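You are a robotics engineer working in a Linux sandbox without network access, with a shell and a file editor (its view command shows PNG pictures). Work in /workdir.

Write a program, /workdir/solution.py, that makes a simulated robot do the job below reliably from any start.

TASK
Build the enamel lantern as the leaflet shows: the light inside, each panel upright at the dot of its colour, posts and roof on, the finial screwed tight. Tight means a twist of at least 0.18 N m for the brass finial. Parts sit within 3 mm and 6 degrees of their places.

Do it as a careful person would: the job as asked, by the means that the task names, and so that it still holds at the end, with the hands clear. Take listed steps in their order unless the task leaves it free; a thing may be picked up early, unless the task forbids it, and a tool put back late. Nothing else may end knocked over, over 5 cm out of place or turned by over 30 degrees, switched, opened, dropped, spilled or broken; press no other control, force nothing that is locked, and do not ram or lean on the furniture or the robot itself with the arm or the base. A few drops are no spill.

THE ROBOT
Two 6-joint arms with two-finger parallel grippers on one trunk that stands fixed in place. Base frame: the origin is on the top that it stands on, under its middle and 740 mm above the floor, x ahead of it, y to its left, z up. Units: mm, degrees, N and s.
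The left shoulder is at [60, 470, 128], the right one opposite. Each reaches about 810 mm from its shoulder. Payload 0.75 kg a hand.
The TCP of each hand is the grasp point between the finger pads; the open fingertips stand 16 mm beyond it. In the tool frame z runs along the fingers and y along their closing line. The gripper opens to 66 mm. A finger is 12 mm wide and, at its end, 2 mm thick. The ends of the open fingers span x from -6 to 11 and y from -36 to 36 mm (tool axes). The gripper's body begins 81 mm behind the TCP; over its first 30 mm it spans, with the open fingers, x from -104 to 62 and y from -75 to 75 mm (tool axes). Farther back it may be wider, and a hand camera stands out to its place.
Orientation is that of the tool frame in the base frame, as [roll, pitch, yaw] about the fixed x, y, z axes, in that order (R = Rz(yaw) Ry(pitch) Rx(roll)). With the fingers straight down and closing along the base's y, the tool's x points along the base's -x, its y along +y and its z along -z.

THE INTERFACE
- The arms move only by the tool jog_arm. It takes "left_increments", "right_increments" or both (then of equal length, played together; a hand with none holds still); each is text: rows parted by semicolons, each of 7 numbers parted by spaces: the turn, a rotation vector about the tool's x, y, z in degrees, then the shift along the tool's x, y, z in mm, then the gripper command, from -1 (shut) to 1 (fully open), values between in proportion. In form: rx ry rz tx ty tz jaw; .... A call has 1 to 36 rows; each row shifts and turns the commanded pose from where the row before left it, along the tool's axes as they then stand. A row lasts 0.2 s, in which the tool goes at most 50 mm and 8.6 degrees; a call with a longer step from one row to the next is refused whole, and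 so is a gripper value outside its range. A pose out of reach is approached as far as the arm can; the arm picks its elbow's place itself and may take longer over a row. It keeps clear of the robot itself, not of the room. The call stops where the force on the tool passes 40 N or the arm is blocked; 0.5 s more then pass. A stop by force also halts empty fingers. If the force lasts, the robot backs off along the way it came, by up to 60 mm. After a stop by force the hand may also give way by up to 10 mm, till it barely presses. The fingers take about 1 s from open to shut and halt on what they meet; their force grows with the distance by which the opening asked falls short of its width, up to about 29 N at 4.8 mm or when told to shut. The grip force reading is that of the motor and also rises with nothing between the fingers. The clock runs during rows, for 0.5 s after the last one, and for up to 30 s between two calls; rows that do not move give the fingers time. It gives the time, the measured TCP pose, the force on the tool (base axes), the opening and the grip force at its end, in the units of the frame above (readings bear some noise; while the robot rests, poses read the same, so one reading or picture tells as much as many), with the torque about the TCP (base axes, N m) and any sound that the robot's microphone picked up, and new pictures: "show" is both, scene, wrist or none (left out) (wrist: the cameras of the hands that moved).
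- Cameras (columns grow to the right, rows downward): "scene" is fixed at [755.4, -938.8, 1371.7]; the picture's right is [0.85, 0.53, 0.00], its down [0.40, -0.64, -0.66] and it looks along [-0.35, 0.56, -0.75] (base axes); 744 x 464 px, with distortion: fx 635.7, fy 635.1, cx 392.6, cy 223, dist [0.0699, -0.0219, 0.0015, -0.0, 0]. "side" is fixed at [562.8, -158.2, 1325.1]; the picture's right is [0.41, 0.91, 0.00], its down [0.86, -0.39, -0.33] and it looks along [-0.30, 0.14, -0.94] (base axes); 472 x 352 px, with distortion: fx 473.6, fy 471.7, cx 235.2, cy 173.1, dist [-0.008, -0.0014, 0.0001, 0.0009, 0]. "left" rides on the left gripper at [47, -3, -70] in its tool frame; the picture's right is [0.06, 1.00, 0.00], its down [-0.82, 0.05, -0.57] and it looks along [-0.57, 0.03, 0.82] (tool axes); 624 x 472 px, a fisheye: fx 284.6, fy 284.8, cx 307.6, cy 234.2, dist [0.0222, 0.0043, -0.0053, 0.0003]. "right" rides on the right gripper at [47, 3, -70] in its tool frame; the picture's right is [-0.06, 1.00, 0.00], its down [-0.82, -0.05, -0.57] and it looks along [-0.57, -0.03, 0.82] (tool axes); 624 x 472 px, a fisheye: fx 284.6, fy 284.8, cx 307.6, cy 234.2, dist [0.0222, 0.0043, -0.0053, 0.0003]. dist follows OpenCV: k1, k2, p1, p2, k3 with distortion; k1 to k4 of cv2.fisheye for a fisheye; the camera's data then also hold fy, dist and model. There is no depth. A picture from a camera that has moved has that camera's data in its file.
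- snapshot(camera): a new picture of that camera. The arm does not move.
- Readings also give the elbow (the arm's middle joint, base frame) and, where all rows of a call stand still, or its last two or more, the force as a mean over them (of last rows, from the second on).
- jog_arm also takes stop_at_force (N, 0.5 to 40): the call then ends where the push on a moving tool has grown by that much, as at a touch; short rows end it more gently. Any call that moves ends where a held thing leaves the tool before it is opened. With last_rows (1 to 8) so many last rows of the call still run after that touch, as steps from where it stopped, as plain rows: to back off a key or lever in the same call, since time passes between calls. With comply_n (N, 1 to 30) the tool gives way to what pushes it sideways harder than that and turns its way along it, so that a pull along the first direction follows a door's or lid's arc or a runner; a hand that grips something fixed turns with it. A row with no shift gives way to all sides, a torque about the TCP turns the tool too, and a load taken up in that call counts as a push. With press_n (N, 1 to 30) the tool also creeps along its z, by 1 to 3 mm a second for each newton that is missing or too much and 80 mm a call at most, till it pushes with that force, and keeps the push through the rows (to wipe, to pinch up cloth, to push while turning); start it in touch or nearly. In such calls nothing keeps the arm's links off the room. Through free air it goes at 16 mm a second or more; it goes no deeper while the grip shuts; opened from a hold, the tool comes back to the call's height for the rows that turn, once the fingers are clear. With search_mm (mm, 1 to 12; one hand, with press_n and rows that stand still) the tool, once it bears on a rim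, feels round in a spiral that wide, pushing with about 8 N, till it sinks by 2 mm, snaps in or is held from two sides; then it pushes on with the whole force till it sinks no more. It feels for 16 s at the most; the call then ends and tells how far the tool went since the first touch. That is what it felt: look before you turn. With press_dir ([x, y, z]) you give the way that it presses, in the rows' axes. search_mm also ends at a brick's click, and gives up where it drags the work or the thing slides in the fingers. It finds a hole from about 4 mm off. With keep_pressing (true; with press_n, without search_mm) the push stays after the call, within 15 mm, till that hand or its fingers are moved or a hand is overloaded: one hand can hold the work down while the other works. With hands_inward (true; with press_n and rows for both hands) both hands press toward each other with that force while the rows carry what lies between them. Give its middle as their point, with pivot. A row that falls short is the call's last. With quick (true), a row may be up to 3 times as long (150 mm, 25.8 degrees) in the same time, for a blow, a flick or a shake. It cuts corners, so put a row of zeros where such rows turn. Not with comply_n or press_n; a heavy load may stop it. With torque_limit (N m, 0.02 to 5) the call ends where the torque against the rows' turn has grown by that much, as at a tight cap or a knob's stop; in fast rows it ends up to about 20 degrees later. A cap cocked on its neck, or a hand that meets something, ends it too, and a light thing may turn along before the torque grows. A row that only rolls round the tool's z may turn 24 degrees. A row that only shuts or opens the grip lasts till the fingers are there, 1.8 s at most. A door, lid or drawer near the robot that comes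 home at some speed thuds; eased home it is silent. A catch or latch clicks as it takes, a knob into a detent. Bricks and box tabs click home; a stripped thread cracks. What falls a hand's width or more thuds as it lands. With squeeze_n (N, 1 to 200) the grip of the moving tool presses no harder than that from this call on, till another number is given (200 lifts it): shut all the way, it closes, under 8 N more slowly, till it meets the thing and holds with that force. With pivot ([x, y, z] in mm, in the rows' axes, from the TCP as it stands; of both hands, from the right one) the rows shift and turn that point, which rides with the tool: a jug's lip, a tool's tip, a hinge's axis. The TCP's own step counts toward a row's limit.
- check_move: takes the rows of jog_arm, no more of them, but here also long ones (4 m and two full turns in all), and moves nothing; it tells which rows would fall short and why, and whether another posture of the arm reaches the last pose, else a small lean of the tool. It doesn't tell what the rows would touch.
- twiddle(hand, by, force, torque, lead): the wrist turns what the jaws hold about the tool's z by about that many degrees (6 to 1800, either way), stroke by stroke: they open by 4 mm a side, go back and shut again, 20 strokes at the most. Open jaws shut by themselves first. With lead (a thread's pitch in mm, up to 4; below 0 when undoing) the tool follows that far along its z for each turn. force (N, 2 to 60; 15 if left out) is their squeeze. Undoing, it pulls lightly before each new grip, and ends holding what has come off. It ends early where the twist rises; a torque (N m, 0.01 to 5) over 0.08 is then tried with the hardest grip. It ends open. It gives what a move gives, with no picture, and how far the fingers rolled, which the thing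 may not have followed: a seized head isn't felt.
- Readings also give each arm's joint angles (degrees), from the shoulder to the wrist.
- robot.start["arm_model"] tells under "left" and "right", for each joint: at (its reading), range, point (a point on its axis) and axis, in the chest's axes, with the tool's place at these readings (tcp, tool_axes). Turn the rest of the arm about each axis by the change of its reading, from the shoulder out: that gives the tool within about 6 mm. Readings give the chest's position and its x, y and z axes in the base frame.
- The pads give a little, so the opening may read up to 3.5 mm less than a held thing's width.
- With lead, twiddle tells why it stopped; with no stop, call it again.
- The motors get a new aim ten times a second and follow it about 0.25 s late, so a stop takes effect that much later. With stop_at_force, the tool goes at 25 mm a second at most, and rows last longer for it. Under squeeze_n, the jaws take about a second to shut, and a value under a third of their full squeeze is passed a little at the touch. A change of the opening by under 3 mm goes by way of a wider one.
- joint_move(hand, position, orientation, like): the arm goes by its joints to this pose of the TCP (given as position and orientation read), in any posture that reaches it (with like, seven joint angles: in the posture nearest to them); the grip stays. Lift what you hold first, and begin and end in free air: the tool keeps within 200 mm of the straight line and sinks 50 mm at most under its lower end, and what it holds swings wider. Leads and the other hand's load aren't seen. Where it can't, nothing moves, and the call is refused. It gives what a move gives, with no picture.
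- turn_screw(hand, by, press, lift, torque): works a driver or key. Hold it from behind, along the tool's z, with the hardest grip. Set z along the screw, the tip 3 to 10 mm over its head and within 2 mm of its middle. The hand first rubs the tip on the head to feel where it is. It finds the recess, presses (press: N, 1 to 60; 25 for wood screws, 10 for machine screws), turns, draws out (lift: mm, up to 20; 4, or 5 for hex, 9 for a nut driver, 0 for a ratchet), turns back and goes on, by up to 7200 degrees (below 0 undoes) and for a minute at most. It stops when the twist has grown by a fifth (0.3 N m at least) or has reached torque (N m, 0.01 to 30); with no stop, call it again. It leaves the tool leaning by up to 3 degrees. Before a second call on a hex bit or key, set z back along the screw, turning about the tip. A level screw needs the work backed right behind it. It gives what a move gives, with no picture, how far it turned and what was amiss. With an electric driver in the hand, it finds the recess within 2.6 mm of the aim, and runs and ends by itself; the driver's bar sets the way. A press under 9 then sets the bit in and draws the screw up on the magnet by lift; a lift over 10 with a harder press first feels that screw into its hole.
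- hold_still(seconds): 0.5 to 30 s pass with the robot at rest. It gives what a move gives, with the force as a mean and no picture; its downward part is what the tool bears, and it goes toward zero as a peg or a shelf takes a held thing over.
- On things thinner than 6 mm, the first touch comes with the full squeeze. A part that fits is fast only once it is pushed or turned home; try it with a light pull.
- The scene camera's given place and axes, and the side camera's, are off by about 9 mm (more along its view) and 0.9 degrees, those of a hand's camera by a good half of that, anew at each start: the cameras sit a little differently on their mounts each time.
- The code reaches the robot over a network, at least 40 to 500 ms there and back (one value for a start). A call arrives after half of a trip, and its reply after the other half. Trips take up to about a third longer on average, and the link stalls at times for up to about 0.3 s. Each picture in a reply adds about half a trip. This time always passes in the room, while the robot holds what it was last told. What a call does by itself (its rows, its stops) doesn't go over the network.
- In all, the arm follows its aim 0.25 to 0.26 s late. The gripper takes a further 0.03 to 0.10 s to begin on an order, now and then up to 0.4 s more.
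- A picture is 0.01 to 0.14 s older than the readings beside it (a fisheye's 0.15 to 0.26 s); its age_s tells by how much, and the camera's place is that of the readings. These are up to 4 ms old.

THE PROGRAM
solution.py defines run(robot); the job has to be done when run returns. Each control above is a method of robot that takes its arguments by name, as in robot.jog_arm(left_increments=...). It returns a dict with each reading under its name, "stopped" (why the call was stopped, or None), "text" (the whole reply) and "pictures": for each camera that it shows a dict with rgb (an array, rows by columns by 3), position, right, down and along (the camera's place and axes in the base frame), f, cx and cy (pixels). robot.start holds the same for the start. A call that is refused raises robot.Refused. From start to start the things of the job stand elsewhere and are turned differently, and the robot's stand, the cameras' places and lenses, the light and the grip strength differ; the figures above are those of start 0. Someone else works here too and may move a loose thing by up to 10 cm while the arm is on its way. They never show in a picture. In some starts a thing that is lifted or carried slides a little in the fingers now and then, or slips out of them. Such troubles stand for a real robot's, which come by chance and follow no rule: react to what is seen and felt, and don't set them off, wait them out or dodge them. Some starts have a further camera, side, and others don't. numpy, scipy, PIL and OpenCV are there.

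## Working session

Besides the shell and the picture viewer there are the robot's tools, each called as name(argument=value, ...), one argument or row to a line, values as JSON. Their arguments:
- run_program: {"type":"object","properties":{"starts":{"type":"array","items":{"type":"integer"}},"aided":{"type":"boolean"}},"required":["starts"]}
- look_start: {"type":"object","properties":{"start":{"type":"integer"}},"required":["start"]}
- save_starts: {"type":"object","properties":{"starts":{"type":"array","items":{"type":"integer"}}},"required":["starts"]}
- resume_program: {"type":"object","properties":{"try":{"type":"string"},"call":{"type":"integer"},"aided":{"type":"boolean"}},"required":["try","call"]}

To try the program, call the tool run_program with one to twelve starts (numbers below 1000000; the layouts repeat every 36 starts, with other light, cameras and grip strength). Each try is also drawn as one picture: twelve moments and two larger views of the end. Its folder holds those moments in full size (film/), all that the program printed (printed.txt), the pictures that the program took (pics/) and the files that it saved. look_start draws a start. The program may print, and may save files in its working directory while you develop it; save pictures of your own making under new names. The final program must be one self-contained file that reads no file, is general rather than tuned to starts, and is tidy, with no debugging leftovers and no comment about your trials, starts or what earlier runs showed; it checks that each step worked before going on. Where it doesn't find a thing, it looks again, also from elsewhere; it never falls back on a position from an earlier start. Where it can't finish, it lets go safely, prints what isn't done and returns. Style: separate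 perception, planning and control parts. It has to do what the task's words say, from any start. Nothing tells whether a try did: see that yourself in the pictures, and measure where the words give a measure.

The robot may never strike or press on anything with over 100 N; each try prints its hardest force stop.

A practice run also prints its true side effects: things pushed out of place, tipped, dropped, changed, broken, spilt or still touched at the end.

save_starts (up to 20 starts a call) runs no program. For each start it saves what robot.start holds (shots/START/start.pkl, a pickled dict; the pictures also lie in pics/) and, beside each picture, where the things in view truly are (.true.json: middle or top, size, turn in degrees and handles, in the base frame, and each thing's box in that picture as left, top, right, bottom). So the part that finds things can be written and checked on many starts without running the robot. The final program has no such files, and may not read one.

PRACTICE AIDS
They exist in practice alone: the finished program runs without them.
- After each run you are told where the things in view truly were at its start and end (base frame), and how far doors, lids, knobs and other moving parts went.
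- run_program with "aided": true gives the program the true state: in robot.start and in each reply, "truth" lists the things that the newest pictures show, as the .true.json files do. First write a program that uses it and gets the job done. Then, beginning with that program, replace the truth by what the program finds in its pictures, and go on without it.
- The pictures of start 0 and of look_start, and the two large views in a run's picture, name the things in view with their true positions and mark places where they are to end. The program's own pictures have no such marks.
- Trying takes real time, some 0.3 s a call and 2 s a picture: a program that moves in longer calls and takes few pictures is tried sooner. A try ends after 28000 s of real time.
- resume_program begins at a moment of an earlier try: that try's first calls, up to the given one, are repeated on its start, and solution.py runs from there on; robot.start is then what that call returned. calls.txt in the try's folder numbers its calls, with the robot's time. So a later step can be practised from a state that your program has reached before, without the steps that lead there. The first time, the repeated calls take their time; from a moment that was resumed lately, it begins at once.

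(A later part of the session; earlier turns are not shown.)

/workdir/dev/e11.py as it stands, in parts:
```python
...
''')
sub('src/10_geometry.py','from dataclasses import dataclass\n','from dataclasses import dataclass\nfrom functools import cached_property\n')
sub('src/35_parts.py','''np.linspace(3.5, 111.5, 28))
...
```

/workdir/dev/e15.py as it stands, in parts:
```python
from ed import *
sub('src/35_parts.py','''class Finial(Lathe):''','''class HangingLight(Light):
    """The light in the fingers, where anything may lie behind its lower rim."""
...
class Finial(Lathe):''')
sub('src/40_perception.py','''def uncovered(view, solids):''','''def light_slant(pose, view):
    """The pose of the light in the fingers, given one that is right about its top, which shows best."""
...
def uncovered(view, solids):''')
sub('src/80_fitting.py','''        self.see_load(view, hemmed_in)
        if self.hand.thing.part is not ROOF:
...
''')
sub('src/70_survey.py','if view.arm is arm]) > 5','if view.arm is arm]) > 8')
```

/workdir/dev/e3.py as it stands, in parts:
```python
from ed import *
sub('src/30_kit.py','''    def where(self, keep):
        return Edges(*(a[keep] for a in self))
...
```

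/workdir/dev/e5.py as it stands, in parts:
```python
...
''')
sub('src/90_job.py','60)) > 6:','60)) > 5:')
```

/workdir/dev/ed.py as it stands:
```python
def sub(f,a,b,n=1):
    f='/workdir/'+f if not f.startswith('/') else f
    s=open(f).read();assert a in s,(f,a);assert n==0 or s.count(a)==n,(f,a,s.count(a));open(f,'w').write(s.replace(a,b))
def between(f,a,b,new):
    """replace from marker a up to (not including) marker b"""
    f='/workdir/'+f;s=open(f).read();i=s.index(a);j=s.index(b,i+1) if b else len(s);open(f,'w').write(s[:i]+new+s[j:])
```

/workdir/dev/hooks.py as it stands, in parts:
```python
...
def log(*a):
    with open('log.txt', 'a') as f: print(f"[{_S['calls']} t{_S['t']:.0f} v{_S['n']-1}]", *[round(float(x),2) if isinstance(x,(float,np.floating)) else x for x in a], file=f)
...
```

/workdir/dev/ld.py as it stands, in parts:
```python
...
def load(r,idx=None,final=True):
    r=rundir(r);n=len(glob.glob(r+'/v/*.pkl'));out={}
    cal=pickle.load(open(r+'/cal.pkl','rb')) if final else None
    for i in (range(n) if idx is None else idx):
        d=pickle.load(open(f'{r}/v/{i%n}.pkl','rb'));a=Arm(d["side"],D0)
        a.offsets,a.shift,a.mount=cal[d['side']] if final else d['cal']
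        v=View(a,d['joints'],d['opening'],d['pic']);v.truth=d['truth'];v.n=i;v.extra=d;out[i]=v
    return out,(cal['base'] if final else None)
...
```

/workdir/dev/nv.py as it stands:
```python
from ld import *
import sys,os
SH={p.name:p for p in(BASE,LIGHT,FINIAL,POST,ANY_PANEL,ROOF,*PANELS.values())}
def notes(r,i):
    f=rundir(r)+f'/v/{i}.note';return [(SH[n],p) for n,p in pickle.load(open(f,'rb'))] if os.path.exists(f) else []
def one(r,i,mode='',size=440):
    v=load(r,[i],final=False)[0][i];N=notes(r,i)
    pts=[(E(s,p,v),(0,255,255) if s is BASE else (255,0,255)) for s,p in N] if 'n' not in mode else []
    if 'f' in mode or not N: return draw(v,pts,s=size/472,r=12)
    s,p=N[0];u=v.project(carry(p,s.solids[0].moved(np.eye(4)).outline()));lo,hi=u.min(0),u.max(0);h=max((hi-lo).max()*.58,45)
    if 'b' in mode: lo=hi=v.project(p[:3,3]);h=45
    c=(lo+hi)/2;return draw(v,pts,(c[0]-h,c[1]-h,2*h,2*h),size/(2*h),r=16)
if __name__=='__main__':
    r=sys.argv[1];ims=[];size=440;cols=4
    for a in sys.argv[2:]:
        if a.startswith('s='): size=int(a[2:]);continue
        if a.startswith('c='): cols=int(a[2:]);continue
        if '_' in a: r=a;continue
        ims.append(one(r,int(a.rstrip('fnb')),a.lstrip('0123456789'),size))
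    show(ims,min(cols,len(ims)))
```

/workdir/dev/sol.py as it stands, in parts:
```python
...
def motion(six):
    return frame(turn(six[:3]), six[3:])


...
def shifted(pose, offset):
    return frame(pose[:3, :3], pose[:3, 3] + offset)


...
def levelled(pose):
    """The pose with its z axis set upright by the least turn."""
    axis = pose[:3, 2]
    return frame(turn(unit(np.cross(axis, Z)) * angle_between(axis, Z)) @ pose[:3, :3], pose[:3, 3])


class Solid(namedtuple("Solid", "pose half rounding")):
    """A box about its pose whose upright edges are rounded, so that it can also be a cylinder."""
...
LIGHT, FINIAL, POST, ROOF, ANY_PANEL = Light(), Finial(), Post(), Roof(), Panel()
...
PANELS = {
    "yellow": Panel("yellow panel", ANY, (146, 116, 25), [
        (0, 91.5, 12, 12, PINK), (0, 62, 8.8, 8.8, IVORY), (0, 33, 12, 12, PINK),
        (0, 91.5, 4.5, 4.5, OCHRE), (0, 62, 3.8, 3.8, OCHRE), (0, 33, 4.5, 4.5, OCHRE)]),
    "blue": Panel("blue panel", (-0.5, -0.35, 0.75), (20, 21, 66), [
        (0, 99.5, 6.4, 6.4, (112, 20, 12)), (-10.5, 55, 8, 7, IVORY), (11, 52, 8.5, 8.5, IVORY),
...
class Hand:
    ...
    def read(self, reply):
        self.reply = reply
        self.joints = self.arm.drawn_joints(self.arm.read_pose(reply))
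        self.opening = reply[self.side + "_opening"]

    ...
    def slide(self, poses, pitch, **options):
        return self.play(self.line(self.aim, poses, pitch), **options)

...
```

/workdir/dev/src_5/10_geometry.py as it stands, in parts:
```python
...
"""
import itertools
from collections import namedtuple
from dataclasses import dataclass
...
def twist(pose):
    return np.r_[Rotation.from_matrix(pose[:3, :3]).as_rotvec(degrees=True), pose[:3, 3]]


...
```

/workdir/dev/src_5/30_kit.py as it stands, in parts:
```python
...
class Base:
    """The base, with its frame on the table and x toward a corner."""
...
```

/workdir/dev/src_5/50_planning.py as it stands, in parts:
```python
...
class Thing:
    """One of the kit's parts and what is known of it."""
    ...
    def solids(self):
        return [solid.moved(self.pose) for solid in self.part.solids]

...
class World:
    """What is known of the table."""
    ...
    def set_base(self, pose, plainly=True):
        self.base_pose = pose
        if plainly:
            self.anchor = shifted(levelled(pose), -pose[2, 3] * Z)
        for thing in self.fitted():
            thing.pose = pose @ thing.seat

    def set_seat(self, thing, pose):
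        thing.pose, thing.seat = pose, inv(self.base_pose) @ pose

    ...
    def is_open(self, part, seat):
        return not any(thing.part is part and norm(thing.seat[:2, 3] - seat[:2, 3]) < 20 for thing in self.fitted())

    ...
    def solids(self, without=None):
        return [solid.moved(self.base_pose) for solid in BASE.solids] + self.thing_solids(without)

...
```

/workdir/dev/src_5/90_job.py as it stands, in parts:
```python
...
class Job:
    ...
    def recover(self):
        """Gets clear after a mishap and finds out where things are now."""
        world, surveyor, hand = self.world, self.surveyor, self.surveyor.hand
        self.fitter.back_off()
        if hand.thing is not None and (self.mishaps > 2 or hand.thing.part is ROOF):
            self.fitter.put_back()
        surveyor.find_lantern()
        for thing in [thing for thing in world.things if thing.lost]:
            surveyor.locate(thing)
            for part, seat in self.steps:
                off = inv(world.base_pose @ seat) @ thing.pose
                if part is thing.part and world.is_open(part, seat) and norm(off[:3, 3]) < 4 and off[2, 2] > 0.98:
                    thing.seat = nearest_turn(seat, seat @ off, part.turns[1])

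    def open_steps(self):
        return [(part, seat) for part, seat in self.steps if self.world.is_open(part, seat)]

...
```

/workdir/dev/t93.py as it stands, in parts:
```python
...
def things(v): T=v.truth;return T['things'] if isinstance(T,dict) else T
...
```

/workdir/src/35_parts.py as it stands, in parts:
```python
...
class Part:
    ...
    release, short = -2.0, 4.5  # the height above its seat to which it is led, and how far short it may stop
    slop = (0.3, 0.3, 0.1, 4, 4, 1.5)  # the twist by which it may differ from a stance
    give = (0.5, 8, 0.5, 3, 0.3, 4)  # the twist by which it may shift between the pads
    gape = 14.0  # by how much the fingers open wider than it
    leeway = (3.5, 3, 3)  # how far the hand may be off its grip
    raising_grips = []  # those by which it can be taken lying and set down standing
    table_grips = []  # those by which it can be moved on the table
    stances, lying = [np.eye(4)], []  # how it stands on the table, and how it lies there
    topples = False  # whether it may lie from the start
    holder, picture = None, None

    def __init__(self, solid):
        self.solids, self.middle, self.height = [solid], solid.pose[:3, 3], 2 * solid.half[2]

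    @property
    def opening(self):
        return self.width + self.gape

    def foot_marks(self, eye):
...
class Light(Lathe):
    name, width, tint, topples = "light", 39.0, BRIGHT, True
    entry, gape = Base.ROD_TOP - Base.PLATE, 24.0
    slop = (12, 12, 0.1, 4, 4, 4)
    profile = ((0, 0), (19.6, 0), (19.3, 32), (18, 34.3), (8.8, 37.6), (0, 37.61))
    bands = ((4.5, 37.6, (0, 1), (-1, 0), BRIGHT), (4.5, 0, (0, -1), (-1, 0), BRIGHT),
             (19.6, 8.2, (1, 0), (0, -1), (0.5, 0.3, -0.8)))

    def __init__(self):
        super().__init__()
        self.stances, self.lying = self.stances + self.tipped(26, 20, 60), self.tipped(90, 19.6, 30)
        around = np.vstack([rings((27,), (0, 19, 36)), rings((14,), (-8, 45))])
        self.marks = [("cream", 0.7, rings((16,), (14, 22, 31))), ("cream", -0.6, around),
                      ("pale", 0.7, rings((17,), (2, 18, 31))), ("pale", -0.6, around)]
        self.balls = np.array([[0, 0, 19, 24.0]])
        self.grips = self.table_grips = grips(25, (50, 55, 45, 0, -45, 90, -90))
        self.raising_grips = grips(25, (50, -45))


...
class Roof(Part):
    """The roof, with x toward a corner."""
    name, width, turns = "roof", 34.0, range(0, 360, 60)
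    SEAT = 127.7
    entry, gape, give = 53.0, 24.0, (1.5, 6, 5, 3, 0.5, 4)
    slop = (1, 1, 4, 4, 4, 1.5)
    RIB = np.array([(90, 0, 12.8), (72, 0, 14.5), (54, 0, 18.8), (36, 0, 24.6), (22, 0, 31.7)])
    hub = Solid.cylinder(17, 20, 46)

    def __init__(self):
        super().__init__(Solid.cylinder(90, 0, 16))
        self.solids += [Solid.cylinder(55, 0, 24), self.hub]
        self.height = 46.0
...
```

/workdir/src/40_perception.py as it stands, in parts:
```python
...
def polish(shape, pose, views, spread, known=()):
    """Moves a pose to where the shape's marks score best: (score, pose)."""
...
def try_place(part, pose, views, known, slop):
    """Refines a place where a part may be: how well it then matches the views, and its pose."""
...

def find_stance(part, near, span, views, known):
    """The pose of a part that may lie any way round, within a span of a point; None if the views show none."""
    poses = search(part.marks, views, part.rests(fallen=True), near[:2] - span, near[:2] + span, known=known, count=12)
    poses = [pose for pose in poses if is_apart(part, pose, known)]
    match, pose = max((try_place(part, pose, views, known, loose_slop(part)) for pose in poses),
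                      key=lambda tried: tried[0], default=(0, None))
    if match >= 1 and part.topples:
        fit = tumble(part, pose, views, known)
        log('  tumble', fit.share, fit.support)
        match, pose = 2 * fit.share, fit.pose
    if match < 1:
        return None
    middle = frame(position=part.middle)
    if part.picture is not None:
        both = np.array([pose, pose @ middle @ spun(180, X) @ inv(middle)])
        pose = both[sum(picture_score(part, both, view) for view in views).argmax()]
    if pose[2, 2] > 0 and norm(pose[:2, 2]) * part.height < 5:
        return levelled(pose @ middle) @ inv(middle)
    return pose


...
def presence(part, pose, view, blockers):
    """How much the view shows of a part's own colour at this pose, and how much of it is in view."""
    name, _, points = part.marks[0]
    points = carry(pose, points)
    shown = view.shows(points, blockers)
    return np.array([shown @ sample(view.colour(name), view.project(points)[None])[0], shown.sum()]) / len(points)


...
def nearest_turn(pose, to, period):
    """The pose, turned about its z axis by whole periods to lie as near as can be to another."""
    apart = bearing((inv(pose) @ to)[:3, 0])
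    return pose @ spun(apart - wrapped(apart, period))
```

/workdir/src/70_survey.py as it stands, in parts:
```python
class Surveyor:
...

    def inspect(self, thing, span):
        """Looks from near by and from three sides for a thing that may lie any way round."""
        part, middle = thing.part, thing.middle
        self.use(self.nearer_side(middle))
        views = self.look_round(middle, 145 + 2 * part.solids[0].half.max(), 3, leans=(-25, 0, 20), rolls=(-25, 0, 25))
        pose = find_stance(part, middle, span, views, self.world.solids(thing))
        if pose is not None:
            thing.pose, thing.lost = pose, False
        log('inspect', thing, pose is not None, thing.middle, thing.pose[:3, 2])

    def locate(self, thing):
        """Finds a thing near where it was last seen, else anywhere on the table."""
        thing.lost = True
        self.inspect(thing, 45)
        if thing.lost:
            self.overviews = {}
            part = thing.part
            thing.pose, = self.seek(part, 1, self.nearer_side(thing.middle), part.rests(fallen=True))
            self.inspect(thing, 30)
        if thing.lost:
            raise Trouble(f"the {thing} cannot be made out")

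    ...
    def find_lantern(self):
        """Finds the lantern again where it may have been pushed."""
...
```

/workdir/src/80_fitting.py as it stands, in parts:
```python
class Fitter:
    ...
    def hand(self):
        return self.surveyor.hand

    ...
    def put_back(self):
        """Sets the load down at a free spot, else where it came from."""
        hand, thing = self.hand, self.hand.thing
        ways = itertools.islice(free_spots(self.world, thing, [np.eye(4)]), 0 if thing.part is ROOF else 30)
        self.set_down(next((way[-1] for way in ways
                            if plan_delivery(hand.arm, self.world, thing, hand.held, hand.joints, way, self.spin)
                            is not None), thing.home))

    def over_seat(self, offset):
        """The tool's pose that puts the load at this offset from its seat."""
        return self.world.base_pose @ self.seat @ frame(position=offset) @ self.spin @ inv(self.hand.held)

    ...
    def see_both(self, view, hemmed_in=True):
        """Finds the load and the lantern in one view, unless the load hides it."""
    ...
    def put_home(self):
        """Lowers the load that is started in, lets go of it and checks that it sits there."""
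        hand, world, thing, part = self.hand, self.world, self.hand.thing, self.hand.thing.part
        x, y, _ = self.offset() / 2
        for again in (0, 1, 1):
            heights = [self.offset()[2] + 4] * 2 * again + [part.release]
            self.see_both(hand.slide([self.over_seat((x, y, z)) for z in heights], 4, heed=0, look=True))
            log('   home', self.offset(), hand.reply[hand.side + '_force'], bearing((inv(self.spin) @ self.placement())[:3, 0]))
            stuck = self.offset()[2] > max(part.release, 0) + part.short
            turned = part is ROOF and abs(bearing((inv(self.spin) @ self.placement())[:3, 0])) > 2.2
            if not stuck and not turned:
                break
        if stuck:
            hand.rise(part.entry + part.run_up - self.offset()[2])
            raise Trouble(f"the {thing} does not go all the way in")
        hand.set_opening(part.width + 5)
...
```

```bash
cd /workdir && grep -n -A28 'v14[3-9]\]' runs/043_start167/log.txt | cut -c1-170 | tail -42; cat dev/w.sh; cat dev/sm.py
```

```text
359:[229 t977 v144]    seen [-0.09  3.62 26.76]
360:[230 t979 v144]    tried [-0.25  6.37 17.17] [-0.6, -1.9, 2.7]
361:[231 t981 v145]   held 14.3 0.5 0.48 [52.24 -0.05 92.39] [-0.04 -0.21 -0.13]
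362:[231 t981 v145]   base 0.27 22.39 98 [-0.08 -0.13 -0.46  0.66 -1.02 -1.2 ]
363:[231 t981 v145] MISHAP the lantern is not where it was
364:[231 t981 v145] MARK
365:[234 t994 v147] find lantern [-0.66 -0.53 -0.78 -1.61  1.32 -3.15]
366:[234 t994 v147]  insert post left [ 82.67  27.05  74.02 -24.44  65.65  62.79] 29.89
367:[235 t1002 v148]   held 14.3 0.65 0.48 [51.18 -0.01 92.98] [ 0.75 -0.71  0.01]
368:[235 t1002 v148]   base 0.54 53.68 122 [-0.7   0.06  0.22  1.56 -1.73  3.96]
369:[235 t1002 v148]    seen [14.16 -1.9  46.92]
370:[236 t1008 v149]   held 14.3 0.58 0.42 [51.11 -0.   93.12] [ 0.15 -0.14 -0.08]
371:[236 t1008 v149]   base 0.44 43.81 107 [ 0.12  0.26  0.13 -0.11  0.12 -0.41]
372:[236 t1008 v149]    seen [ 6.26  2.23 28.47]
373-[237 t1015 v150]   held 14.3 0.57 0.48 [51.05  0.1  93.17] [ 0.06  0.05 -0.02]
374-[237 t1015 v150]   base 0.61 55.65 104 [ 0.71  0.37  0.3  -0.16  0.2  -0.67]
375-[237 t1015 v150]    seen [ 0.3   0.6  27.42]
376-[238 t1017 v150]    tried [ 2.92  5.92 25.26] [0.5, -4.3, 11.7]
377-[240 t1025 v151]   held 14.3 0.57 0.41 [51.19 -0.31 92.7 ] [-0.21 -0.14  0.35]
378-[240 t1025 v151]   base 0.47 42.15 103 [-0.51 -0.23 -0.15 -0.11 -0.36  0.28]
379-[240 t1025 v151]    seen [ 8.69 -0.5  26.63]
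380-[241 t1032 v152]   held 14.3 0.6 0.49 [51.11 -0.2  92.8 ] [ 0.08  0.05 -0.05]
381-[241 t1032 v152]   base 0.56 54.22 108 [ 0.6   0.27  0.2   0.2   0.31 -0.51]
382-[241 t1032 v152]    seen [ 0.5   1.21 32.24]
383-[242 t1039 v153]   held 14.3 0.55 0.48 [51.1  -0.21 92.86] [-0.06  0.01 -0.04]
384-[242 t1039 v153]   base 0.53 47.29 105 [ 0.23 -0.    0.03  0.09  0.26  0.29]
385-[242 t1039 v153]    seen [-0.09  0.41 28.52]
386-[243 t1041 v153]    tried [ 1.92  4.92 25.19] [-0.3, -2.9, 9.1]
387-[245 t1050 v154]   held 14.3 0.57 0.41 [53.25  0.37 91.34] [-0.69  1.17  0.3 ]
388-[245 t1050 v154]   base 0.47 41.5 104 [-0.89 -0.17 -0.22 -0.09 -0.23  0.53]
389-[245 t1050 v154]    seen [ 6.4   0.78 26.69]
390-[246 t1057 v155]   held 14.3 0.59 0.42 [53.19  0.36 91.4 ] [ 0.02 -0.01 -0.03]
391-[246 t1057 v155]   base 0.49 45.45 109 [ 0.03 -0.05 -0.03 -0.09 -0.19 -0.45]
392-[246 t1057 v155]    seen [ 4.64  3.54 28.09]
393-[247 t1064 v156]   held 14.3 0.53 0.47 [53.18  0.4  91.43] [ 0.03  0.02 -0.02]
394-[247 t1064 v156]   base 0.48 42.17 100 [ 0.01 -0.   -0.01  0.1   0.42  0.26]
395-[247 t1064 v156]    seen [ 2.09  3.32 26.64]
396-[248 t1071 v157]   held 14.3 0.56 0.48 [53.18  0.43 91.39] [ 0.03 -0.02  0.03]
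397-[248 t1071 v157]   base 0.55 50.5 103 [ 0.67  0.19  0.33  0.09 -0.01 -0.35]
398-[248 t1071 v157]    seen [ 1.43  1.76 29.2 ]
399-[249 t1073 v157]    tried [ 2.81  5.63 25.35] [-0.3, -1.4, 9.9]
400-[251 t1082 v158]   held 14.3 0.54 0.39 [54.64  0.38 90.24] [-0.61  0.54  0.26]
#!/bin/bash
# w.sh run from to [exclude-regex]
awk -v a=$2 -v b=$3 'match($0,/^\[[0-9]+/){n=substr($0,2,RLENGTH-1)+0} n>=a&&n<=b' /workdir/runs/$1/log.txt | grep -vE "${4:-^$}" | sed -E 's/ t[0-9]+ / /; s/array//g; s/  +/ /g; s/\[ /[/g; s/; the commanded.*//' | cut -c1-${5:-150}
import sys,re,glob
def nums(s): return [float(x) for x in re.findall(r'-?\d+\.?\d*',s)]
for r in sys.argv[1:]:
  for d in sorted(glob.glob('/workdir/runs/'+r)):
    print('==',d.split('/')[-1]);cur='';shares=[]
    def flush():
        global cur,shares
        if cur: print(cur+(f' b{min(s for s,_ in shares):.2f}/{min(u for _,u in shares):.0f}' if shares else ''))
        cur='';shares=[]
    for l in open(d+'/log.txt'):
        m=re.match(r'\[(\d+) t(\d+) v(-?\d+)\] +(\S+) ?(.*)',l)
        if not m: continue
        c,t,v,k,rest=m.groups()
        if k=='MARK': flush()
        elif k=='pick': cur+=f'{c} v{v} {rest.split()[0][:4]} '+'/'.join(f'{x:.2f}'[1:] if 0<=x<1 else f'{x:.1f}' for x in nums(rest)[:2])
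        elif k=='insert': cur+=' '+[w for w in rest.split() if w in('left','right')][0][0].upper()+f'{nums(rest)[-1]:.0f}'
        elif k=='seen': n=nums(rest);cur+=f' ({n[0]:.1f},{n[1]:.1f})'
        elif k=='tried': cur+=f' T{nums(rest)[2]:.0f}'
        elif k=='home': cur+=f' H{nums(rest)[2]:.1f}'
        elif k=='RELEASED': cur+=' R'+'/'.join(f'{x:.2f}' for x in nums(rest)[:2])
        elif k=='wider': cur+=' w'
        elif k in('base','roof'): shares.append(nums(rest)[:2])
        elif k=='leans': cur+=f' [{c} v{v} leans '+' '.join(f'{float(b):.0f}' for a,b,s in re.findall(r'\((\d+), (-?[\d.]+), (-?[\d.]+)\)',rest))+']'
        elif k=='MISHAP': cur+=f' !!{c} v{v} {rest}';flush()
        elif k in('STOPPED','EXC','staging','END','twist'): cur+=f' <{k} {rest[:40].strip()}>'
    flush()
```

```bash
cd /workdir && grep -E 'MISHAP|inspect|tumble|TROUBLE|END' runs/043_start167/log.txt | cut -c1-170; echo; bash dev/w.sh 043_start158 252 275 'base' 150; echo; bash dev/w.sh 043_start163 418 440 'base|roof ' 150; echo;  bash dev/w.sh 043_start166 140 175 'base' 130
```

```text
[30 t118 v28]   tumble 0.9 221.98
[30 t118 v28] inspect light True [ 289.77 -341.84   25.15] [ 0.   -0.31  0.95]
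[231 t981 v145] MISHAP the lantern is not where it was
[269 t1175 v170] MISHAP the lantern is not where it was
[274 t1203 v174] MISHAP the lantern is not where it was
[296 t1293 v184] MISHAP the post is not in the fingers
[303 t1317 v189] inspect post False [208.8  -62.25 108.24] [ 0.   -0.02  1.  ]
[330 t1413 v213] MISHAP a post is nowhere to be seen
[332 t1420 v213] END real 1338 cpu 106

[256 v156] leans [(279, 0.0, 4.7), (100, -0.25, 4.4), (339, 0.25, 3.3), (40, -0.5, 3.9), (160, 0.25, 4.3), (219, 0.25, 3.6)] reds [[2.59 3.73 3.3 2.47
 [3.4 4. 3.8 2.8 3.4 3.75]]
[260 v158] pick roof 0.36 -0.04 [-0.01 0.78 0.64 1.91 0.46 -0.29]
[260 v158] MISHAP the roof is not where it was
[260 v158] MARK
[263 v160] find lantern [-0.17 -0.12 -0.35 0.19 1.3 -0.44]
[266 v163] inspect roof True [182.44 278.91 18.37] [0. 0. 1.]
[273 v169] leans [(279, 0.25, 4.5), (100, -0.25, 3.6), (339, 0.5, 4.2), (40, -0.0, 3.5), (160, 0.25, 3.0), (219, -0.0, 2.8)] reds [[3.35 2.88 3.56 3.2
 [3.85 3.3 4. 3.5 3.4 2.95]]

[419 v229] set down 10.0 [328.87 -30.78 3.9 ]
[420 v229] set down 0 [328.93 -28.67 1.91]
[425 v230] pick finial 0.62 0.77 [0.92 -0.17 -0.01 0.37 0.8 1.23]
[426 v230] at grasp [0.17 0.02 -0.15 -0.46 -0.06 -0.33]
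[428 v231] MISHAP the finial is not in the fingers
[428 v231] MARK
[431 v233] find lantern [-0.66 -0.04 -0.05 1.22 -1.14 2.6 ]
[434 v236] tumble 0.86 138.42
[434 v236] inspect finial True [326.17 -31.03 21.49] [0. -0. 1.]
[436 v237] pick finial 0.65 0.78 [-0.32 0.74 -0. -1.46 -0.11 1.03]
[437 v237] at grasp [-0.23 -0.09 0.36 -0.87 -0.33 -1.95]
[438 v237] at grasp [0.28 0.01 -0.23 0.26 -0.63 -0.6 ]
[440 v238] held 26.3 0.42 0.61 [1.75 0.21 20.53] [0.14 -0.08 -0.92]
[440 v238] insert finial right [78.9 33.69 45.23 -2.18 101.16 -105.96] 0.37

[140 v89] held 14.4 0.71 0.52 [46.51 -0.15 100.68] [-0.25 0.29 -0.04]
[140 v89] seen [-1.77 -1.47 26.37]
[141 v90] held 14.4 0.56 0.31 [47.44 -0.48 100.16] [-0.22 0.57 0.06]
[141 v90] seen [-1.53 -0.32 26.04]
[142 v91] held 14.4 0.5 0.23 [48.46 -0.96 99.54] [-0.33 0.64 0.1 ]
[142 v91] seen [-0.61 0.84 29.62]
[143 v92] held 14.4 0.57 0.29 [50.09 -0.64 98.67] [0.22 1.13 0.02]
[143 v92] seen [-1.22 1.17 27.88]
[144 v93] held 14.4 0.49 0.24 [50.3 -0.21 98.75] [0.27 0.32 -0.17]
[144 v93] seen [1.13 0.06 28.06]
[145 v93] tried [3.85 -5.24 23.55] [3.9, -5.5, 10.4]
[147 v94] held 14.4 0.39 0.37 [50.19 0.11 98.68] [0.2 0.04 0.12]
[147 v94] seen [5.07 0.41 23.34]
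[148 v95] held 14.4 0.5 0.28 [50.81 -0.73 98.32] [-0.51 0.36 0.02]
[148 v95] seen [0.31 -2.43 34.28]
[149 v96] held 14.4 0.5 0.24 [50.86 -0.75 98.33] [-0.02 0.04 -0.03]
[149 v96] seen [1.66 -1.19 29.88]
[150 v97] held 14.4 0.53 0.34 [51.61 -0.82 97.78] [-0.05 0.43 0.11]
[150 v97] seen [-0.94 0.63 27.21]
[151 v98] held 14.4 0.52 0.34 [52.52 -0.83 97.21] [0.01 0.63 0.04]
[151 v98] seen [-1.07 0.46 26.93]
[152 v99] held 14.4 0.54 0.37 [51.91 -0.83 97.71] [-0.01 -0.32 -0.13]
[152 v99] seen [0.22 -2.11 27.02]
[153 v99] tried [2.71 -7.05 23.81] [2.8, -4.4, 9.0]
[155 v100] held 14.4 0.43 0.44 [53.12 -0.18 96.71] [0.39 0.74 0.27]
[155 v100] seen [7.94 2.38 28.77]
[156 v101] held 14.4 0.46 0.39 [53.32 -1.13 96.49] [-0.56 0.02 0.09]
[156 v101] seen [-0.65 0.39 27.48]
[157 v102] held 14.4 0.42 0.43 [53.31 -2.45 96.4 ] [-0.86 -0.03 0.07]
[157 v102] seen [-0.46 0.59 26.13]
[158 v103] held 14.4 0.42 0.29 [53.53 -2.55 96.24] [-0.1 0.13 0.02]
[158 v103] seen [0.91 0.95 28.25]
[159 v103] tried [3.57 -3.33 23.95] [3.9, -5.6, 10.8]
[161 v104] held 14.4 0.43 0.39 [55.9 -0.46 94.52] [1.3 1.59 0.32]
[161 v104] seen [6.83 1.59 28.35]
[162 v105] held 14.4 0.62 0.34 [55.62 -0.54 94.16] [0.05 0.01 0.45]
[162 v105] seen [-1.02 -3.13 28.82]
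[163 v105] tried [-0.41 -1.17 18.27] [1.9, -2.3, 3.4]
[164 v106] held 14.4 0.33 0.23 [56.12 0.1 94.34] [0.35 0.12 -0.41]
[164 v106] seen [0.23 0.08 13.82]
[164 v106] home [0.23 0.08 13.82] [-0.2, -1.2, 2.1] 0.52
[166 v107] RELEASED 0.4 0.39 [0.05 0.79 0.03 -0.34 0.21 -0.41]
[166 v107] MARK
[168 v108] pick post 0.75 0.58 [-0.23 -0.31 -0.01 1.77 0.8 -1.36]
[169 v108] at grasp [-0.05 -0.13 -0.14 -1.29 0.6 -0.24]
[171 v109] held 14.6 0.72 0.49 [47.53 -0.61 98.92] [-0.31 0.09 0.51]
[171 v109] insert post left [57. 12.13 95.13 8.05 48.52 -17.38] 25.4
[172 v110] held 14.6 0.77 0.51 [47.84 -0.46 98.82] [0.05 0.13 -0.05]
[172 v110] seen [12.24 0.57 48.77]
[173 v111] held 14.6 0.63 0.42 [47.72 -0.13 98.8 ] [0.26 -0.07 0.07]
[173 v111] seen [6.72 -0.25 26.25]
[174 v112] held 14.6 0.7 0.54 [47.93 -0.61 98.82] [-0.28 0.16 -0.11]
[174 v112] seen [-0.23 -1.14 27.77]
[175 v112] tried [-0.26 -1.44 16.59] [1.4, -0.8, 3.7]
```

```bash
cd /workdir && bash dev/w.sh 043_start163 395 428 'base|roof ' 150; bash dev/w.sh 043_start167 280 303 'base' 130; cd dev && python3 nv.py 043_start158 158f 043_start163 230 231f 043_start167 187fn 188fn 189fn s=380 c=3
```

```text
[395 v214] held 32.7 1.37 0.96 [4.2 0.37 52.12] [0.08 -0.02 0.05]
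[395 v214] seen [-2.13 -2.54 76.77]
[396 v215] held 32.7 1.42 0.93 [4.2 0.39 52.14] [0.02 0.04 -0.02]
[396 v215] seen [-0.14 0.52 57.55]
[397 v215] tried [-0.31 0.1 44.76] [3.5, -10.9, 1.6]
[398 v216] held 32.8 1.44 0.92 [4.28 0.66 52.04] [0.27 -0.44 0.11]
[398 v216] seen [-0.52 -0.6 1.8 ]
[398 v216] home [-0.52 -0.6 1.8 ] [0.5, -2.9, 12.0] -0.61
[400 v217] RELEASED 1.47 0.95 [-0.31 -0.11 -0.43 -0.38 -0.13 2.02]
[400 v217] MARK
[407 v223] roofed [-0.61 -0.16 -0.02 -0.52 -0.42 -0.19] 6 [0.04 0.1 -0.07 0.1 -0.16 1.11] -0.07
[407 v223] MARK
[410 v226] tumble 0.89 161.88
[410 v226] inspect finial True [296.39 -97.28 14.07] [-0.15 0.99 -0.01]
[412 v227] pick finial 0.75 0.79 [-0.89 -0.79 0.02 -0.03 -0.01 0.01]
[413 v227] at grasp [-0.1 0.17 0.02 0.07 0.51 -0.12]
[415 v228] held 25.8 0.67 0.69 [15.29 0.08 18.22] [-0.09 -0.41 -0.11]
[415 v228] staging right [330. -30. 0.] 58.0
[417 v229] held 25.8 0.63 0.69 [14.96 0.17 19.24] [-0.11 -0.14 -0.27]
[419 v229] set down 10.0 [328.87 -30.78 3.9 ]
[420 v229] set down 0 [328.93 -28.67 1.91]
[425 v230] pick finial 0.62 0.77 [0.92 -0.17 -0.01 0.37 0.8 1.23]
[426 v230] at grasp [0.17 0.02 -0.15 -0.46 -0.06 -0.33]
[428 v231] MISHAP the finial is not in the fingers
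[428 v231] MARK
[280 v175] set down 0 [120.24 -62.69 1.3 ]
[285 v177] find lantern [-0.4 0.16 0.43 -0.94 -1.37 -2.55]
[287 v178] pick post 0.47 0.16 [0.21 0.11 0.01 -1.24 0.27 -0.05]
[288 v178] at grasp [-0.48 0.01 -0.2 0.39 2.47 -2.12]
[289 v178] at grasp [0.43 -0.06 0.06 -1.27 -1.51 -0.19]
[291 v179] wider 0.62 0.2 0.71 0.36 [1.89 -2.23 -0.14 1.6 1.34 -4.94]
[291 v179] held 12.6 0.71 0.36 [51.06 0.57 102.9 ] [0.76 -0.47 -4.66]
[291 v179] insert post left [80.11 28.5 67.8 -17.32 70.48 56.81] 24.19
[292 v180] held 12.5 0.71 0.33 [51.43 0.87 102.47] [0.11 0.15 0.24]
[292 v180] seen [14.6 2.36 59.01]
[293 v181] held 12.3 0.68 0.3 [51.17 0.89 102.51] [0.19 -0.27 0.07]
[293 v181] seen [7.07 0.8 22.03]
[294 v182] held 11.3 0.64 0.39 [52.33 0.92 102.75] [-0.15 0.2 -0.69]
[294 v182] seen [0.27 -1.19 29.34]
[295 v183] held 11.2 0.65 0.37 [51.63 0.51 103.1 ] [0.21 -0.55 -0.03]
[295 v183] seen [0.09 5.05 25.89]
[296 v184] MISHAP the post is not in the fingers
[296 v184] MARK
[299 v186] find lantern [-0.34 -0.18 0.12 -1.72 -1.14 -2.02]
[303 v189] inspect post False [208.8 -62.25 108.24] [0. -0.02 1. ]
```

View /workdir/pics/m.png

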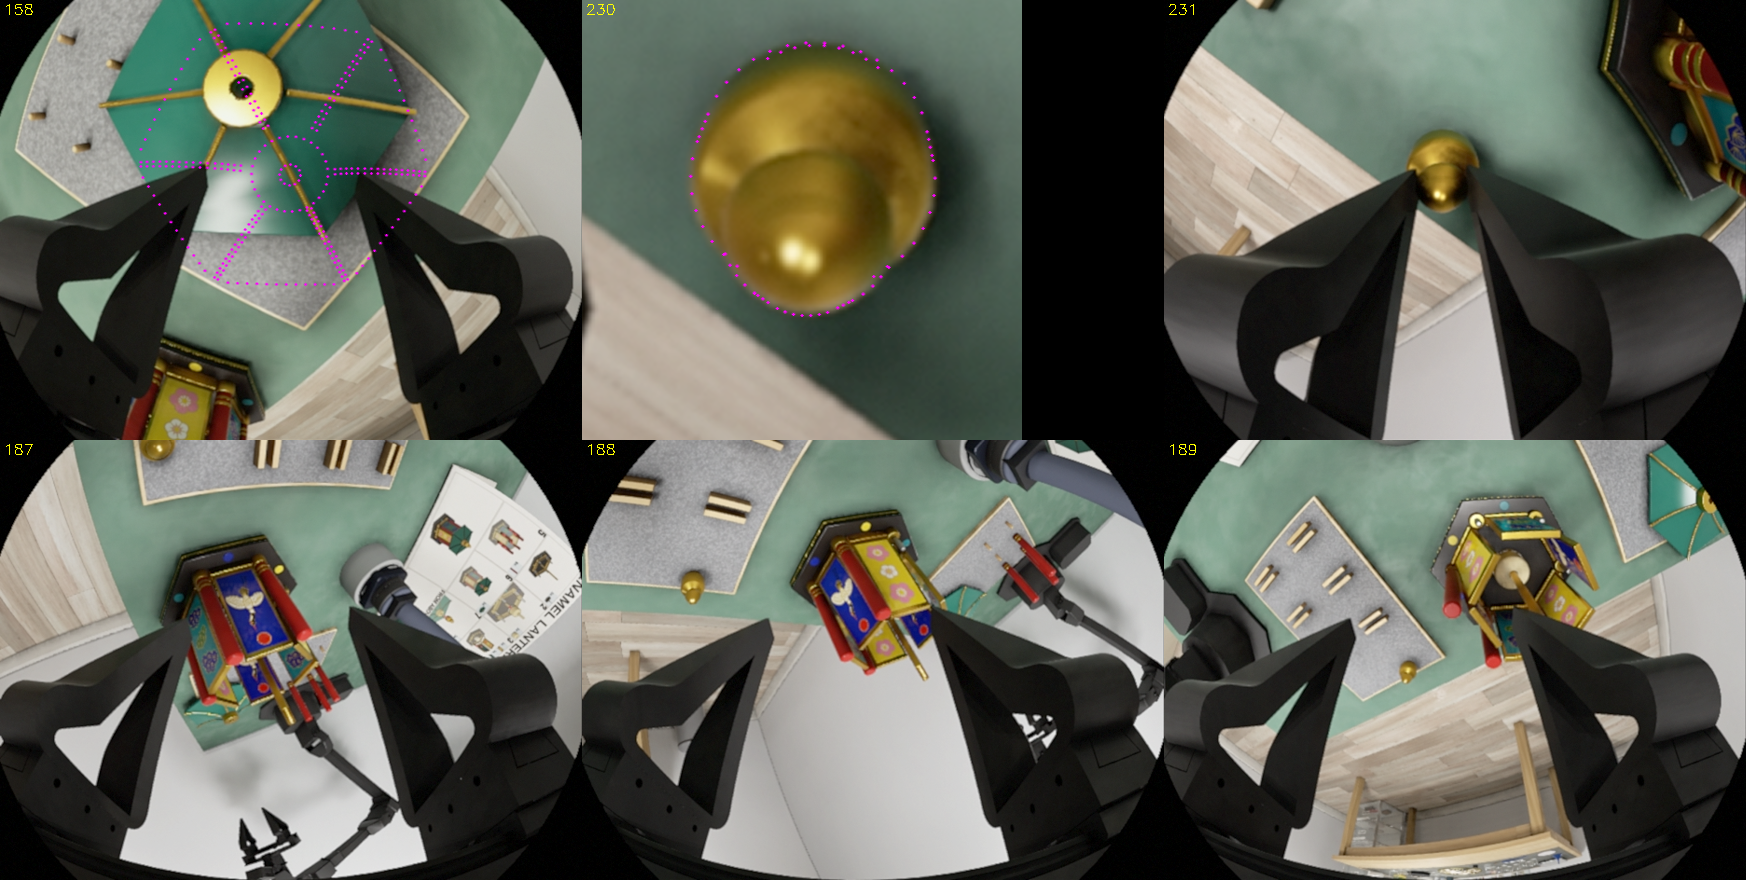

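```bash
cd /workdir/dev && cat > e16.py <<'EOF'
from ed import *
sub('src/40_perception.py','''def find_stance(part, near, span, views, known):
    """The pose of a part that may lie any way round, within a span of a point; None if the views show none."""
''','''def find_stance(part, near, span, views, known, seats=()):
    """The pose of a part that sits at one of these seats, or lies any way round within a span of a
    point; None if the views show none."""
    for seat in seats:
        match, pose = try_place(part, seat, views, known, np.minimum(part.slop, 2))
        log('  at seat', match, twist(inv(seat) @ pose))
        if match > 1:
            return pose
''')
sub('src/70_survey.py','def inspect(self, thing, span):','def inspect(self, thing, span, seats=()):')
sub('src/70_survey.py','pose = find_stance(part, middle, span, views, self.world.solids(thing))','pose = find_stance(part, middle, span, views, self.world.solids(thing), seats)')
sub('src/70_survey.py','''    def locate(self, thing):
        """Finds a thing near where it was last seen, else anywhere on the table."""
        thing.lost = True
        self.inspect(thing, 45)
''','''    def locate(self, thing, seats=()):
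        """Finds a thing at one of these seats or near where it was last seen, else anywhere on the table."""
        thing.lost = True
        self.inspect(thing, 45, seats)
''')
between('src/90_job.py','''        if hand.thing is not None and (self.mishaps > 2''','''    def open_steps''','''        if hand.thing is not None and self.mishaps > hand.thing.part.retries:
            self.fitter.put_back()
        surveyor.find_lantern()
        for thing in [thing for thing in world.things if thing.lost]:
            self.account_for(thing)

    def account_for(self, thing):
        """Finds a lost thing.  One that was last seen over its seat may have dropped into it."""
        world = self.world
        seats = [world.base_pose @ seat for part, seat in self.open_steps() if part is thing.part]
        self.surveyor.locate(thing, [seat for seat in seats if norm((seat - thing.pose)[:2, 3]) < 12])
        for seat in seats:
            off = inv(seat) @ thing.pose
            if norm(off[:3, 3]) < 4 and off[2, 2] > 0.98:
                world.set_seat(thing, nearest_turn(seat, thing.pose, thing.part.turns[1]))

''')
sub('src/35_parts.py','''    topples = False  # whether it may lie from the start
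''','''    topples = False  # whether it may lie from the start
    retries = 2  # how often it is offered to its seat again before it is put down and gripped anew
''') if 'topples = False' in open('/workdir/src/35_parts.py').read() else sub('src/30_kit.py','''    topples = False  # whether it may lie from the start
''','''    topples = False  # whether it may lie from the start
    retries = 2  # how often it is offered to its seat again before it is put down and gripped anew
''')
sub('src/35_parts.py','entry, gape = Base.ROD_TOP - Base.PLATE, 24.0','entry, gape, retries = Base.ROD_TOP - Base.PLATE, 24.0, 1')
sub('src/35_parts.py','entry, gape, give = 53.0, 24.0, (1.5, 6, 5, 3, 0.5, 4)','entry, gape, give, retries = 53.0, 24.0, (1.5, 6, 5, 3, 0.5, 4), 0')
sub('src/80_fitting.py','''            self.see_both(hand.slide([self.over_seat((x, y, z)) for z in heights], 4, heed=0, look=True))
''','''            view = hand.slide([self.over_seat((x, y, z)) for z in heights], 4, heed=0, look=True)
            with contextlib.suppress(Trouble):  # the seat now guides it, and it is checked once it is let go
                self.see_both(view)
''')
sub('src/10_geometry.py','import itertools\n','import contextlib\nimport itertools\n')
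EOF
python3 e16.py; cd .. && python3 build.py; head -30 src/10_geometry.py; sed -n 1,110p src/50_planning.py; cat dev/ld.py
```

```text
2588 lines
"""Builds the enamel lantern with two arms, guided by their hand cameras.

The file has five parts: geometry, models (of the robot and of the kit), perception, planning and
control; the job at the end ties them together.  Units are mm, degrees, N and s.  A pose is a 4 x 4
matrix, and a twist is six numbers: a rotation vector, then a shift.
"""
import contextlib
import itertools
from collections import namedtuple
from dataclasses import dataclass
from functools import cached_property

import cv2
import numpy as np
from numpy.linalg import inv, norm
from scipy.optimize import least_squares, linear_sum_assignment
from scipy.spatial.transform import Rotation


class Trouble(Exception):
    """A step did not work out; the text says what was seen or felt."""


class Stop(Trouble):
    """The robot ended a move early."""


# ----------------------------------------------------------------------------------------------
# Geometry
# ----------------------------------------------------------------------------------------------
# ----------------------------------------------------------------------------------------------
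# Planning
# ----------------------------------------------------------------------------------------------

ROW_SHIFT, ROW_TURN = 42.0, 11.0  # the most that the tool goes in one row
TRANSIT_MARGIN = 16.0


def gaps(balls, solids):
    """Each ball's distance from the nearest solid, up to 50 mm."""
    least = np.full(len(balls), 50.0)
    low, high = balls[:, :3].min(0) - 90, balls[:, :3].max(0) + 90
    for solid in solids:
        middle = solid.pose[:3, 3]
        if norm(np.clip(middle, low, high) - middle) < norm(solid.half):
            least = np.minimum(least, solid.distance(balls[:, :3]) - balls[:, 3])
    return least


def carry_balls(pose, balls):
    return np.c_[carry(pose, balls[:, :3]), balls[:, 3]]


def link_balls(arm, joints):
    corner, elbow, wrist, _ = arm.links(joints + arm.offsets)
    across = 28 * unit(np.cross(Z, wrist - arm.shoulder))
    return np.vstack([*((*(at + side), 32) for at in (corner, elbow) for side in (across, -across)),
                      ball_row((*elbow, 42), (*wrist, 36), 7)])


def straight(arm, start, pose, count):
    """Readings at so many even steps of the tool's straight way to a pose; None if out of range."""
    first = arm.pose(start)
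    swing = twist(inv(first) @ pose)[:3]
    path = [arm.joints(frame(first[:3, :3] @ turn(swing * part), first[:3, 3] * (1 - part) + pose[:3, 3] * part),
                       spare=-4) for part in np.linspace(0, 1, count + 1)[1:]]
    return None if any(joints is None for joints in path) else [start, *path]


def rows_needed(arm, a, b):
    poses = [arm.drawn_pose(joints) for joints in np.linspace(a, b, 4)]
    steps = np.array([twist(inv(p) @ q) for p, q in zip(poses, poses[1:])])
    return 3 * max(norm(steps[:, :3], axis=1).max() / ROW_TURN, norm(steps[:, 3:], axis=1).max() / ROW_SHIFT)


class Router:
    """Finds ways for an arm among solids, with its fingers at an opening and a load in them."""

    def __init__(self, arm, solids, opening, load=np.zeros((0, 4))):
        self.arm, self.solids = arm, solids
        self.balls = np.vstack([finger_balls(opening), BODY_BALLS, load])

    def clearance(self, *postures):
        balls = [b for joints in postures for b in (carry_balls(self.arm.pose(joints), self.balls),
                                                    link_balls(self.arm, joints))]
        return gaps(np.vstack(balls), self.solids).min()

    def column(self, joints):
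        """The readings on the way up from here, as far as that is free.  It veers where that gains room."""
        column, room = [joints], self.clearance(joints)
        least = min(room - 2.5, TRANSIT_MARGIN)
        for _ in range(24):
            options, pose = [], self.arm.pose(column[-1])
            for veer in (0 * X, *5 * heading(np.arange(0, 360, 90))):
                above = self.arm.stretched_joints(shifted(pose, 12 * Z + veer), spare=-4)
                if above is not None and abs(above - column[-1]).max() < 15:
                    options.append((self.clearance(above) - 0.2 * norm(veer), above))
                    if options[0][0] > min(room + 1.5, TRANSIT_MARGIN + 4):
                        break
            room, above = max(options, key=lambda option: option[0], default=(-np.inf, None))
            if room < least:
                break
            column.append(above)
        return column

    def is_free(self, a, b, margin):
        count = int(3.5 * rows_needed(self.arm, a, b)) + 2
        postures = np.linspace(a, b, count)
        return all(self.clearance(*postures[k::4]) > margin for k in range(min(4, count)))

    def route(self, start, goal, margins=(TRANSIT_MARGIN, TRANSIT_MARGIN / 2)):
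        """The legs of a short free way, each a list of readings; None if there is none."""
        columns = None
        for margin in margins:
            if self.is_free(start, goal, margin):
                return [[start, goal]]
            columns = columns or (self.column(start), self.column(goal))
            legs = self.detour(*columns, margin)
            if legs:
                return legs
        return None

    def any_route(self, start, goal):
        """The same, by way of the arm's rest if there is no shorter one, or else with little room."""
        legs = self.route(start, goal)
        if legs is None:
            there, back = (self.route(a, b) or self.route(a, b, [TRANSIT_MARGIN / 4])
                           for a, b in ((start, self.arm.rest), (self.arm.rest, goal)))
            legs = there + back if there and back else None
        return legs

    def detour(self, up, down, margin):
        """Up one column, across by way of at most two further points, and down the other."""
        def exits(column):
            free = [k for k, joints in enumerate(column) if self.clearance(joints) > margin + 1]
            return sorted({*free[:1], *free[1::3], *free[-1:]})

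        rises, falls = exits(up), exits(down)
        if not rises or not falls:
            return None
from sol import *
import sol,pickle,glob,time
np.set_printoptions(precision=2,suppress=True,linewidth=200)
D0=pickle.load(open('/workdir/shots/0/start.pkl','rb'))
def rundir(r):
    return r if r.startswith('/') else '/workdir/runs/'+r
def load(r,idx=None,final=True):
    r=rundir(r);n=len(glob.glob(r+'/v/*.pkl'));out={}
    cal=pickle.load(open(r+'/cal.pkl','rb')) if final else None
    for i in (range(n) if idx is None else idx):
        d=pickle.load(open(f'{r}/v/{i%n}.pkl','rb'));a=Arm(d["side"],D0)
        a.offsets,a.shift,a.mount=cal[d['side']] if final else d['cal']
        v=View(a,d['joints'],d['opening'],d['pic']);v.truth=d['truth'];v.n=i;v.extra=d;out[i]=v
    return out,(cal['base'] if final else None)
def ortho(v,z,low,high,res=2):
    xs=np.arange(high[0],low[0],-res);ys=np.arange(high[1],low[1],-res)
    P=np.stack(np.meshgrid(xs,ys,[z],indexing='ij'),-1)[:,:,0]*1.
    uv=v.project(P);return (sample(v.rgb,uv)*sample(v.clear,uv)[...,None]).astype(np.uint8)
def draw(v,pts=(),box=None,s=1,gamma=.75,label=None,r=14):
    im=v.rgb
    if box is None: box=(0,0,im.shape[1],im.shape[0])
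    M=np.array([[s,0,-box[0]*s],[0,s,-box[1]*s]],float)
    c=cv2.warpAffine(im.astype(np.uint8),M,(int(round(box[2]*s)),int(round(box[3]*s))),flags=cv2.INTER_CUBIC);c=(255*(c/255.)**gamma).astype(np.uint8)
    for P,col in pts:
        if len(P):
          for q in (v.project(np.asarray(P,float).reshape(-1,3))-box[:2])*s:
            if np.all(abs(q)<5000): cv2.circle(c,(int(q[0]*16),int(q[1]*16)),r,col,-1,cv2.LINE_AA,4)
    cv2.putText(c,str(getattr(v,'n','') if label is None else label),(3,14),0,.5,(255,255,0),1)
    return c
def zoom(v,centre,radius,pts=(),size=330,**k):
    u=v.project(np.array(centre,float));h=radius/norm(v.eye-centre)*290
    return draw(v,pts,(u[0]-h,u[1]-h,2*h,2*h),size/(2*h),**k)
def show(ims,cols=3):
    h=max(i.shape[0] for i in ims);w=max(i.shape[1] for i in ims);S=np.zeros((h*((len(ims)+cols-1)//cols),w*cols,3),np.uint8)
    for k,i in enumerate(ims): S[k//cols*h:k//cols*h+i.shape[0],k%cols*w:k%cols*w+i.shape[1]]=i
    cv2.imwrite('/workdir/pics/m.png',S[...,::-1])
def E(shape,pose,v): return carry(pose,shape.edges(carry(inv(pose),v.eye)).points)
```

```bash
cd /workdir && sed -n '/^class Thing/,/^def /p' src/50_planning.py | head -110; cat > dev/t116.py <<'EOF'
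from nv import *
P={p.name:p for p in (LIGHT, FINIAL, POST, ROOF, *PANELS.values())}
def world(r,c):
    st=pickle.load(open(f'/workdir/runs/{r}/m/{c}.pkl','rb'));w=World()
    w.base_pose, w.dots, w.clutter = st['base'], st['dots'], [Solid(*s) for s in st['clutter']]
    w.anchor = shifted(levelled(w.base_pose), -w.base_pose[2, 3] * Z)
    w.things=[Thing(**dict(t,part=P[t['part']])) for t in st['things']]
    return w,[(P[n],s) for n,s in st['steps']],st
if __name__=='__main__':
    w,steps,st=world('043_start167',296);th=w.things[st['loads']['left'][0]];th.lost=True
    w.set_base(w.base_pose@motion([-0.34,-0.18,0.12,-1.72,-1.14,-2.02]))
    V=list(load('043_start167',[187,188,189],final=False)[0].values())
    for p,s in steps:
        if p is POST and w.is_open(p,s):
            seat=w.base_pose@s;m,q=try_place(POST,seat,V,w.solids(th),np.minimum(POST.slop,2));print(norm((seat-th.pose)[:2,3]).round(),round(m,2),twist(inv(seat)@q),polish(POST,seat,V,np.minimum(POST.slop,2),w.solids(th))[0], sum(presence(POST,seat,v,w.solids(th)) for v in V))
EOF
cd dev && python3 t116.py
```

```text
class Thing:
    """One of the kit's parts and what is known of it."""
    part: Part
    pose: np.ndarray
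    seat: np.ndarray = None  # its pose in the base's frame, once it is fitted
    home: np.ndarray = None  # where it was taken from the table
    lost: bool = False  # whether it has to be sought before its pose can be trusted

    def __str__(self):
        return self.part.name

    @property
    def solids(self):
        return [solid.moved(self.pose) for solid in self.part.solids]

    @property
    def middle(self):
        return carry(self.pose, self.part.middle)


class World:
    """What is known of the table."""
    UNSEEN = Solid.box((-100, -420, -400), (400, 420, 195))  # where things may stand before they are found

    def __init__(self):
        self.base_pose, self.dots = None, None
        self.anchor = None  # where the base stood on the table when it was last seen plainly
        self.things, self.clutter = [], []
        self.spots = None  # where a thing can be set down; known once the table has been surveyed

    def set_base(self, pose, plainly=True):
        self.base_pose = pose
        if plainly:
            self.anchor = shifted(levelled(pose), -pose[2, 3] * Z)
        for thing in self.fitted():
            thing.pose = pose @ thing.seat

    def set_seat(self, thing, pose):
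        thing.pose, thing.seat = pose, inv(self.base_pose) @ pose

    def fitted(self, kind=Part):
        return [thing for thing in self.things if thing.seat is not None and isinstance(thing.part, kind)]

    def riders(self):
        return [(thing.part, thing.seat) for thing in self.fitted()]

    @property
    def roof(self):
        """The roof once it is on, else None."""
        return next(iter(self.fitted(Roof)), None)

    def loose(self, part):
        return [thing for thing in self.things if thing.seat is None and thing.part is part]

    def is_open(self, part, seat):
        return not any(thing.part is part and norm(thing.seat[:2, 3] - seat[:2, 3]) < 20 for thing in self.fitted())

    def thing_solids(self, without=None):
        return [solid for thing in self.things if thing is not without and not thing.lost for solid in thing.solids]

    def solids(self, without=None):
        return [solid.moved(self.base_pose) for solid in BASE.solids] + self.thing_solids(without)

    def obstacles(self, without=None):
        if self.spots is None:
            return [TABLE, *FIXTURES, self.UNSEEN]
        lost = [solid for thing in self.things if thing.lost for solid in thing.solids]
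        return [TABLE, *FIXTURES, *self.clutter, *lost, *self.solids(without)]


def leaflet_steps(world, arms):
6.0 0 [ 0.  0. -0.  0.  0.  0.] 0.08194501018598076 [2.42 2.55]
130.0 0 [-0. -0.  0. -0.  0.  0.] -1.1222045407604064e-05 [0.  1.2]
71.0 0 [-0.  0.  0. -0.  0.  0.] -1.122204540760408e-05 [0.02 2.05]
116.0 0 [ 0. -0.  0.  0.  0.  0.] -1.1222045407604064e-05 [0.08 1.3 ]
```

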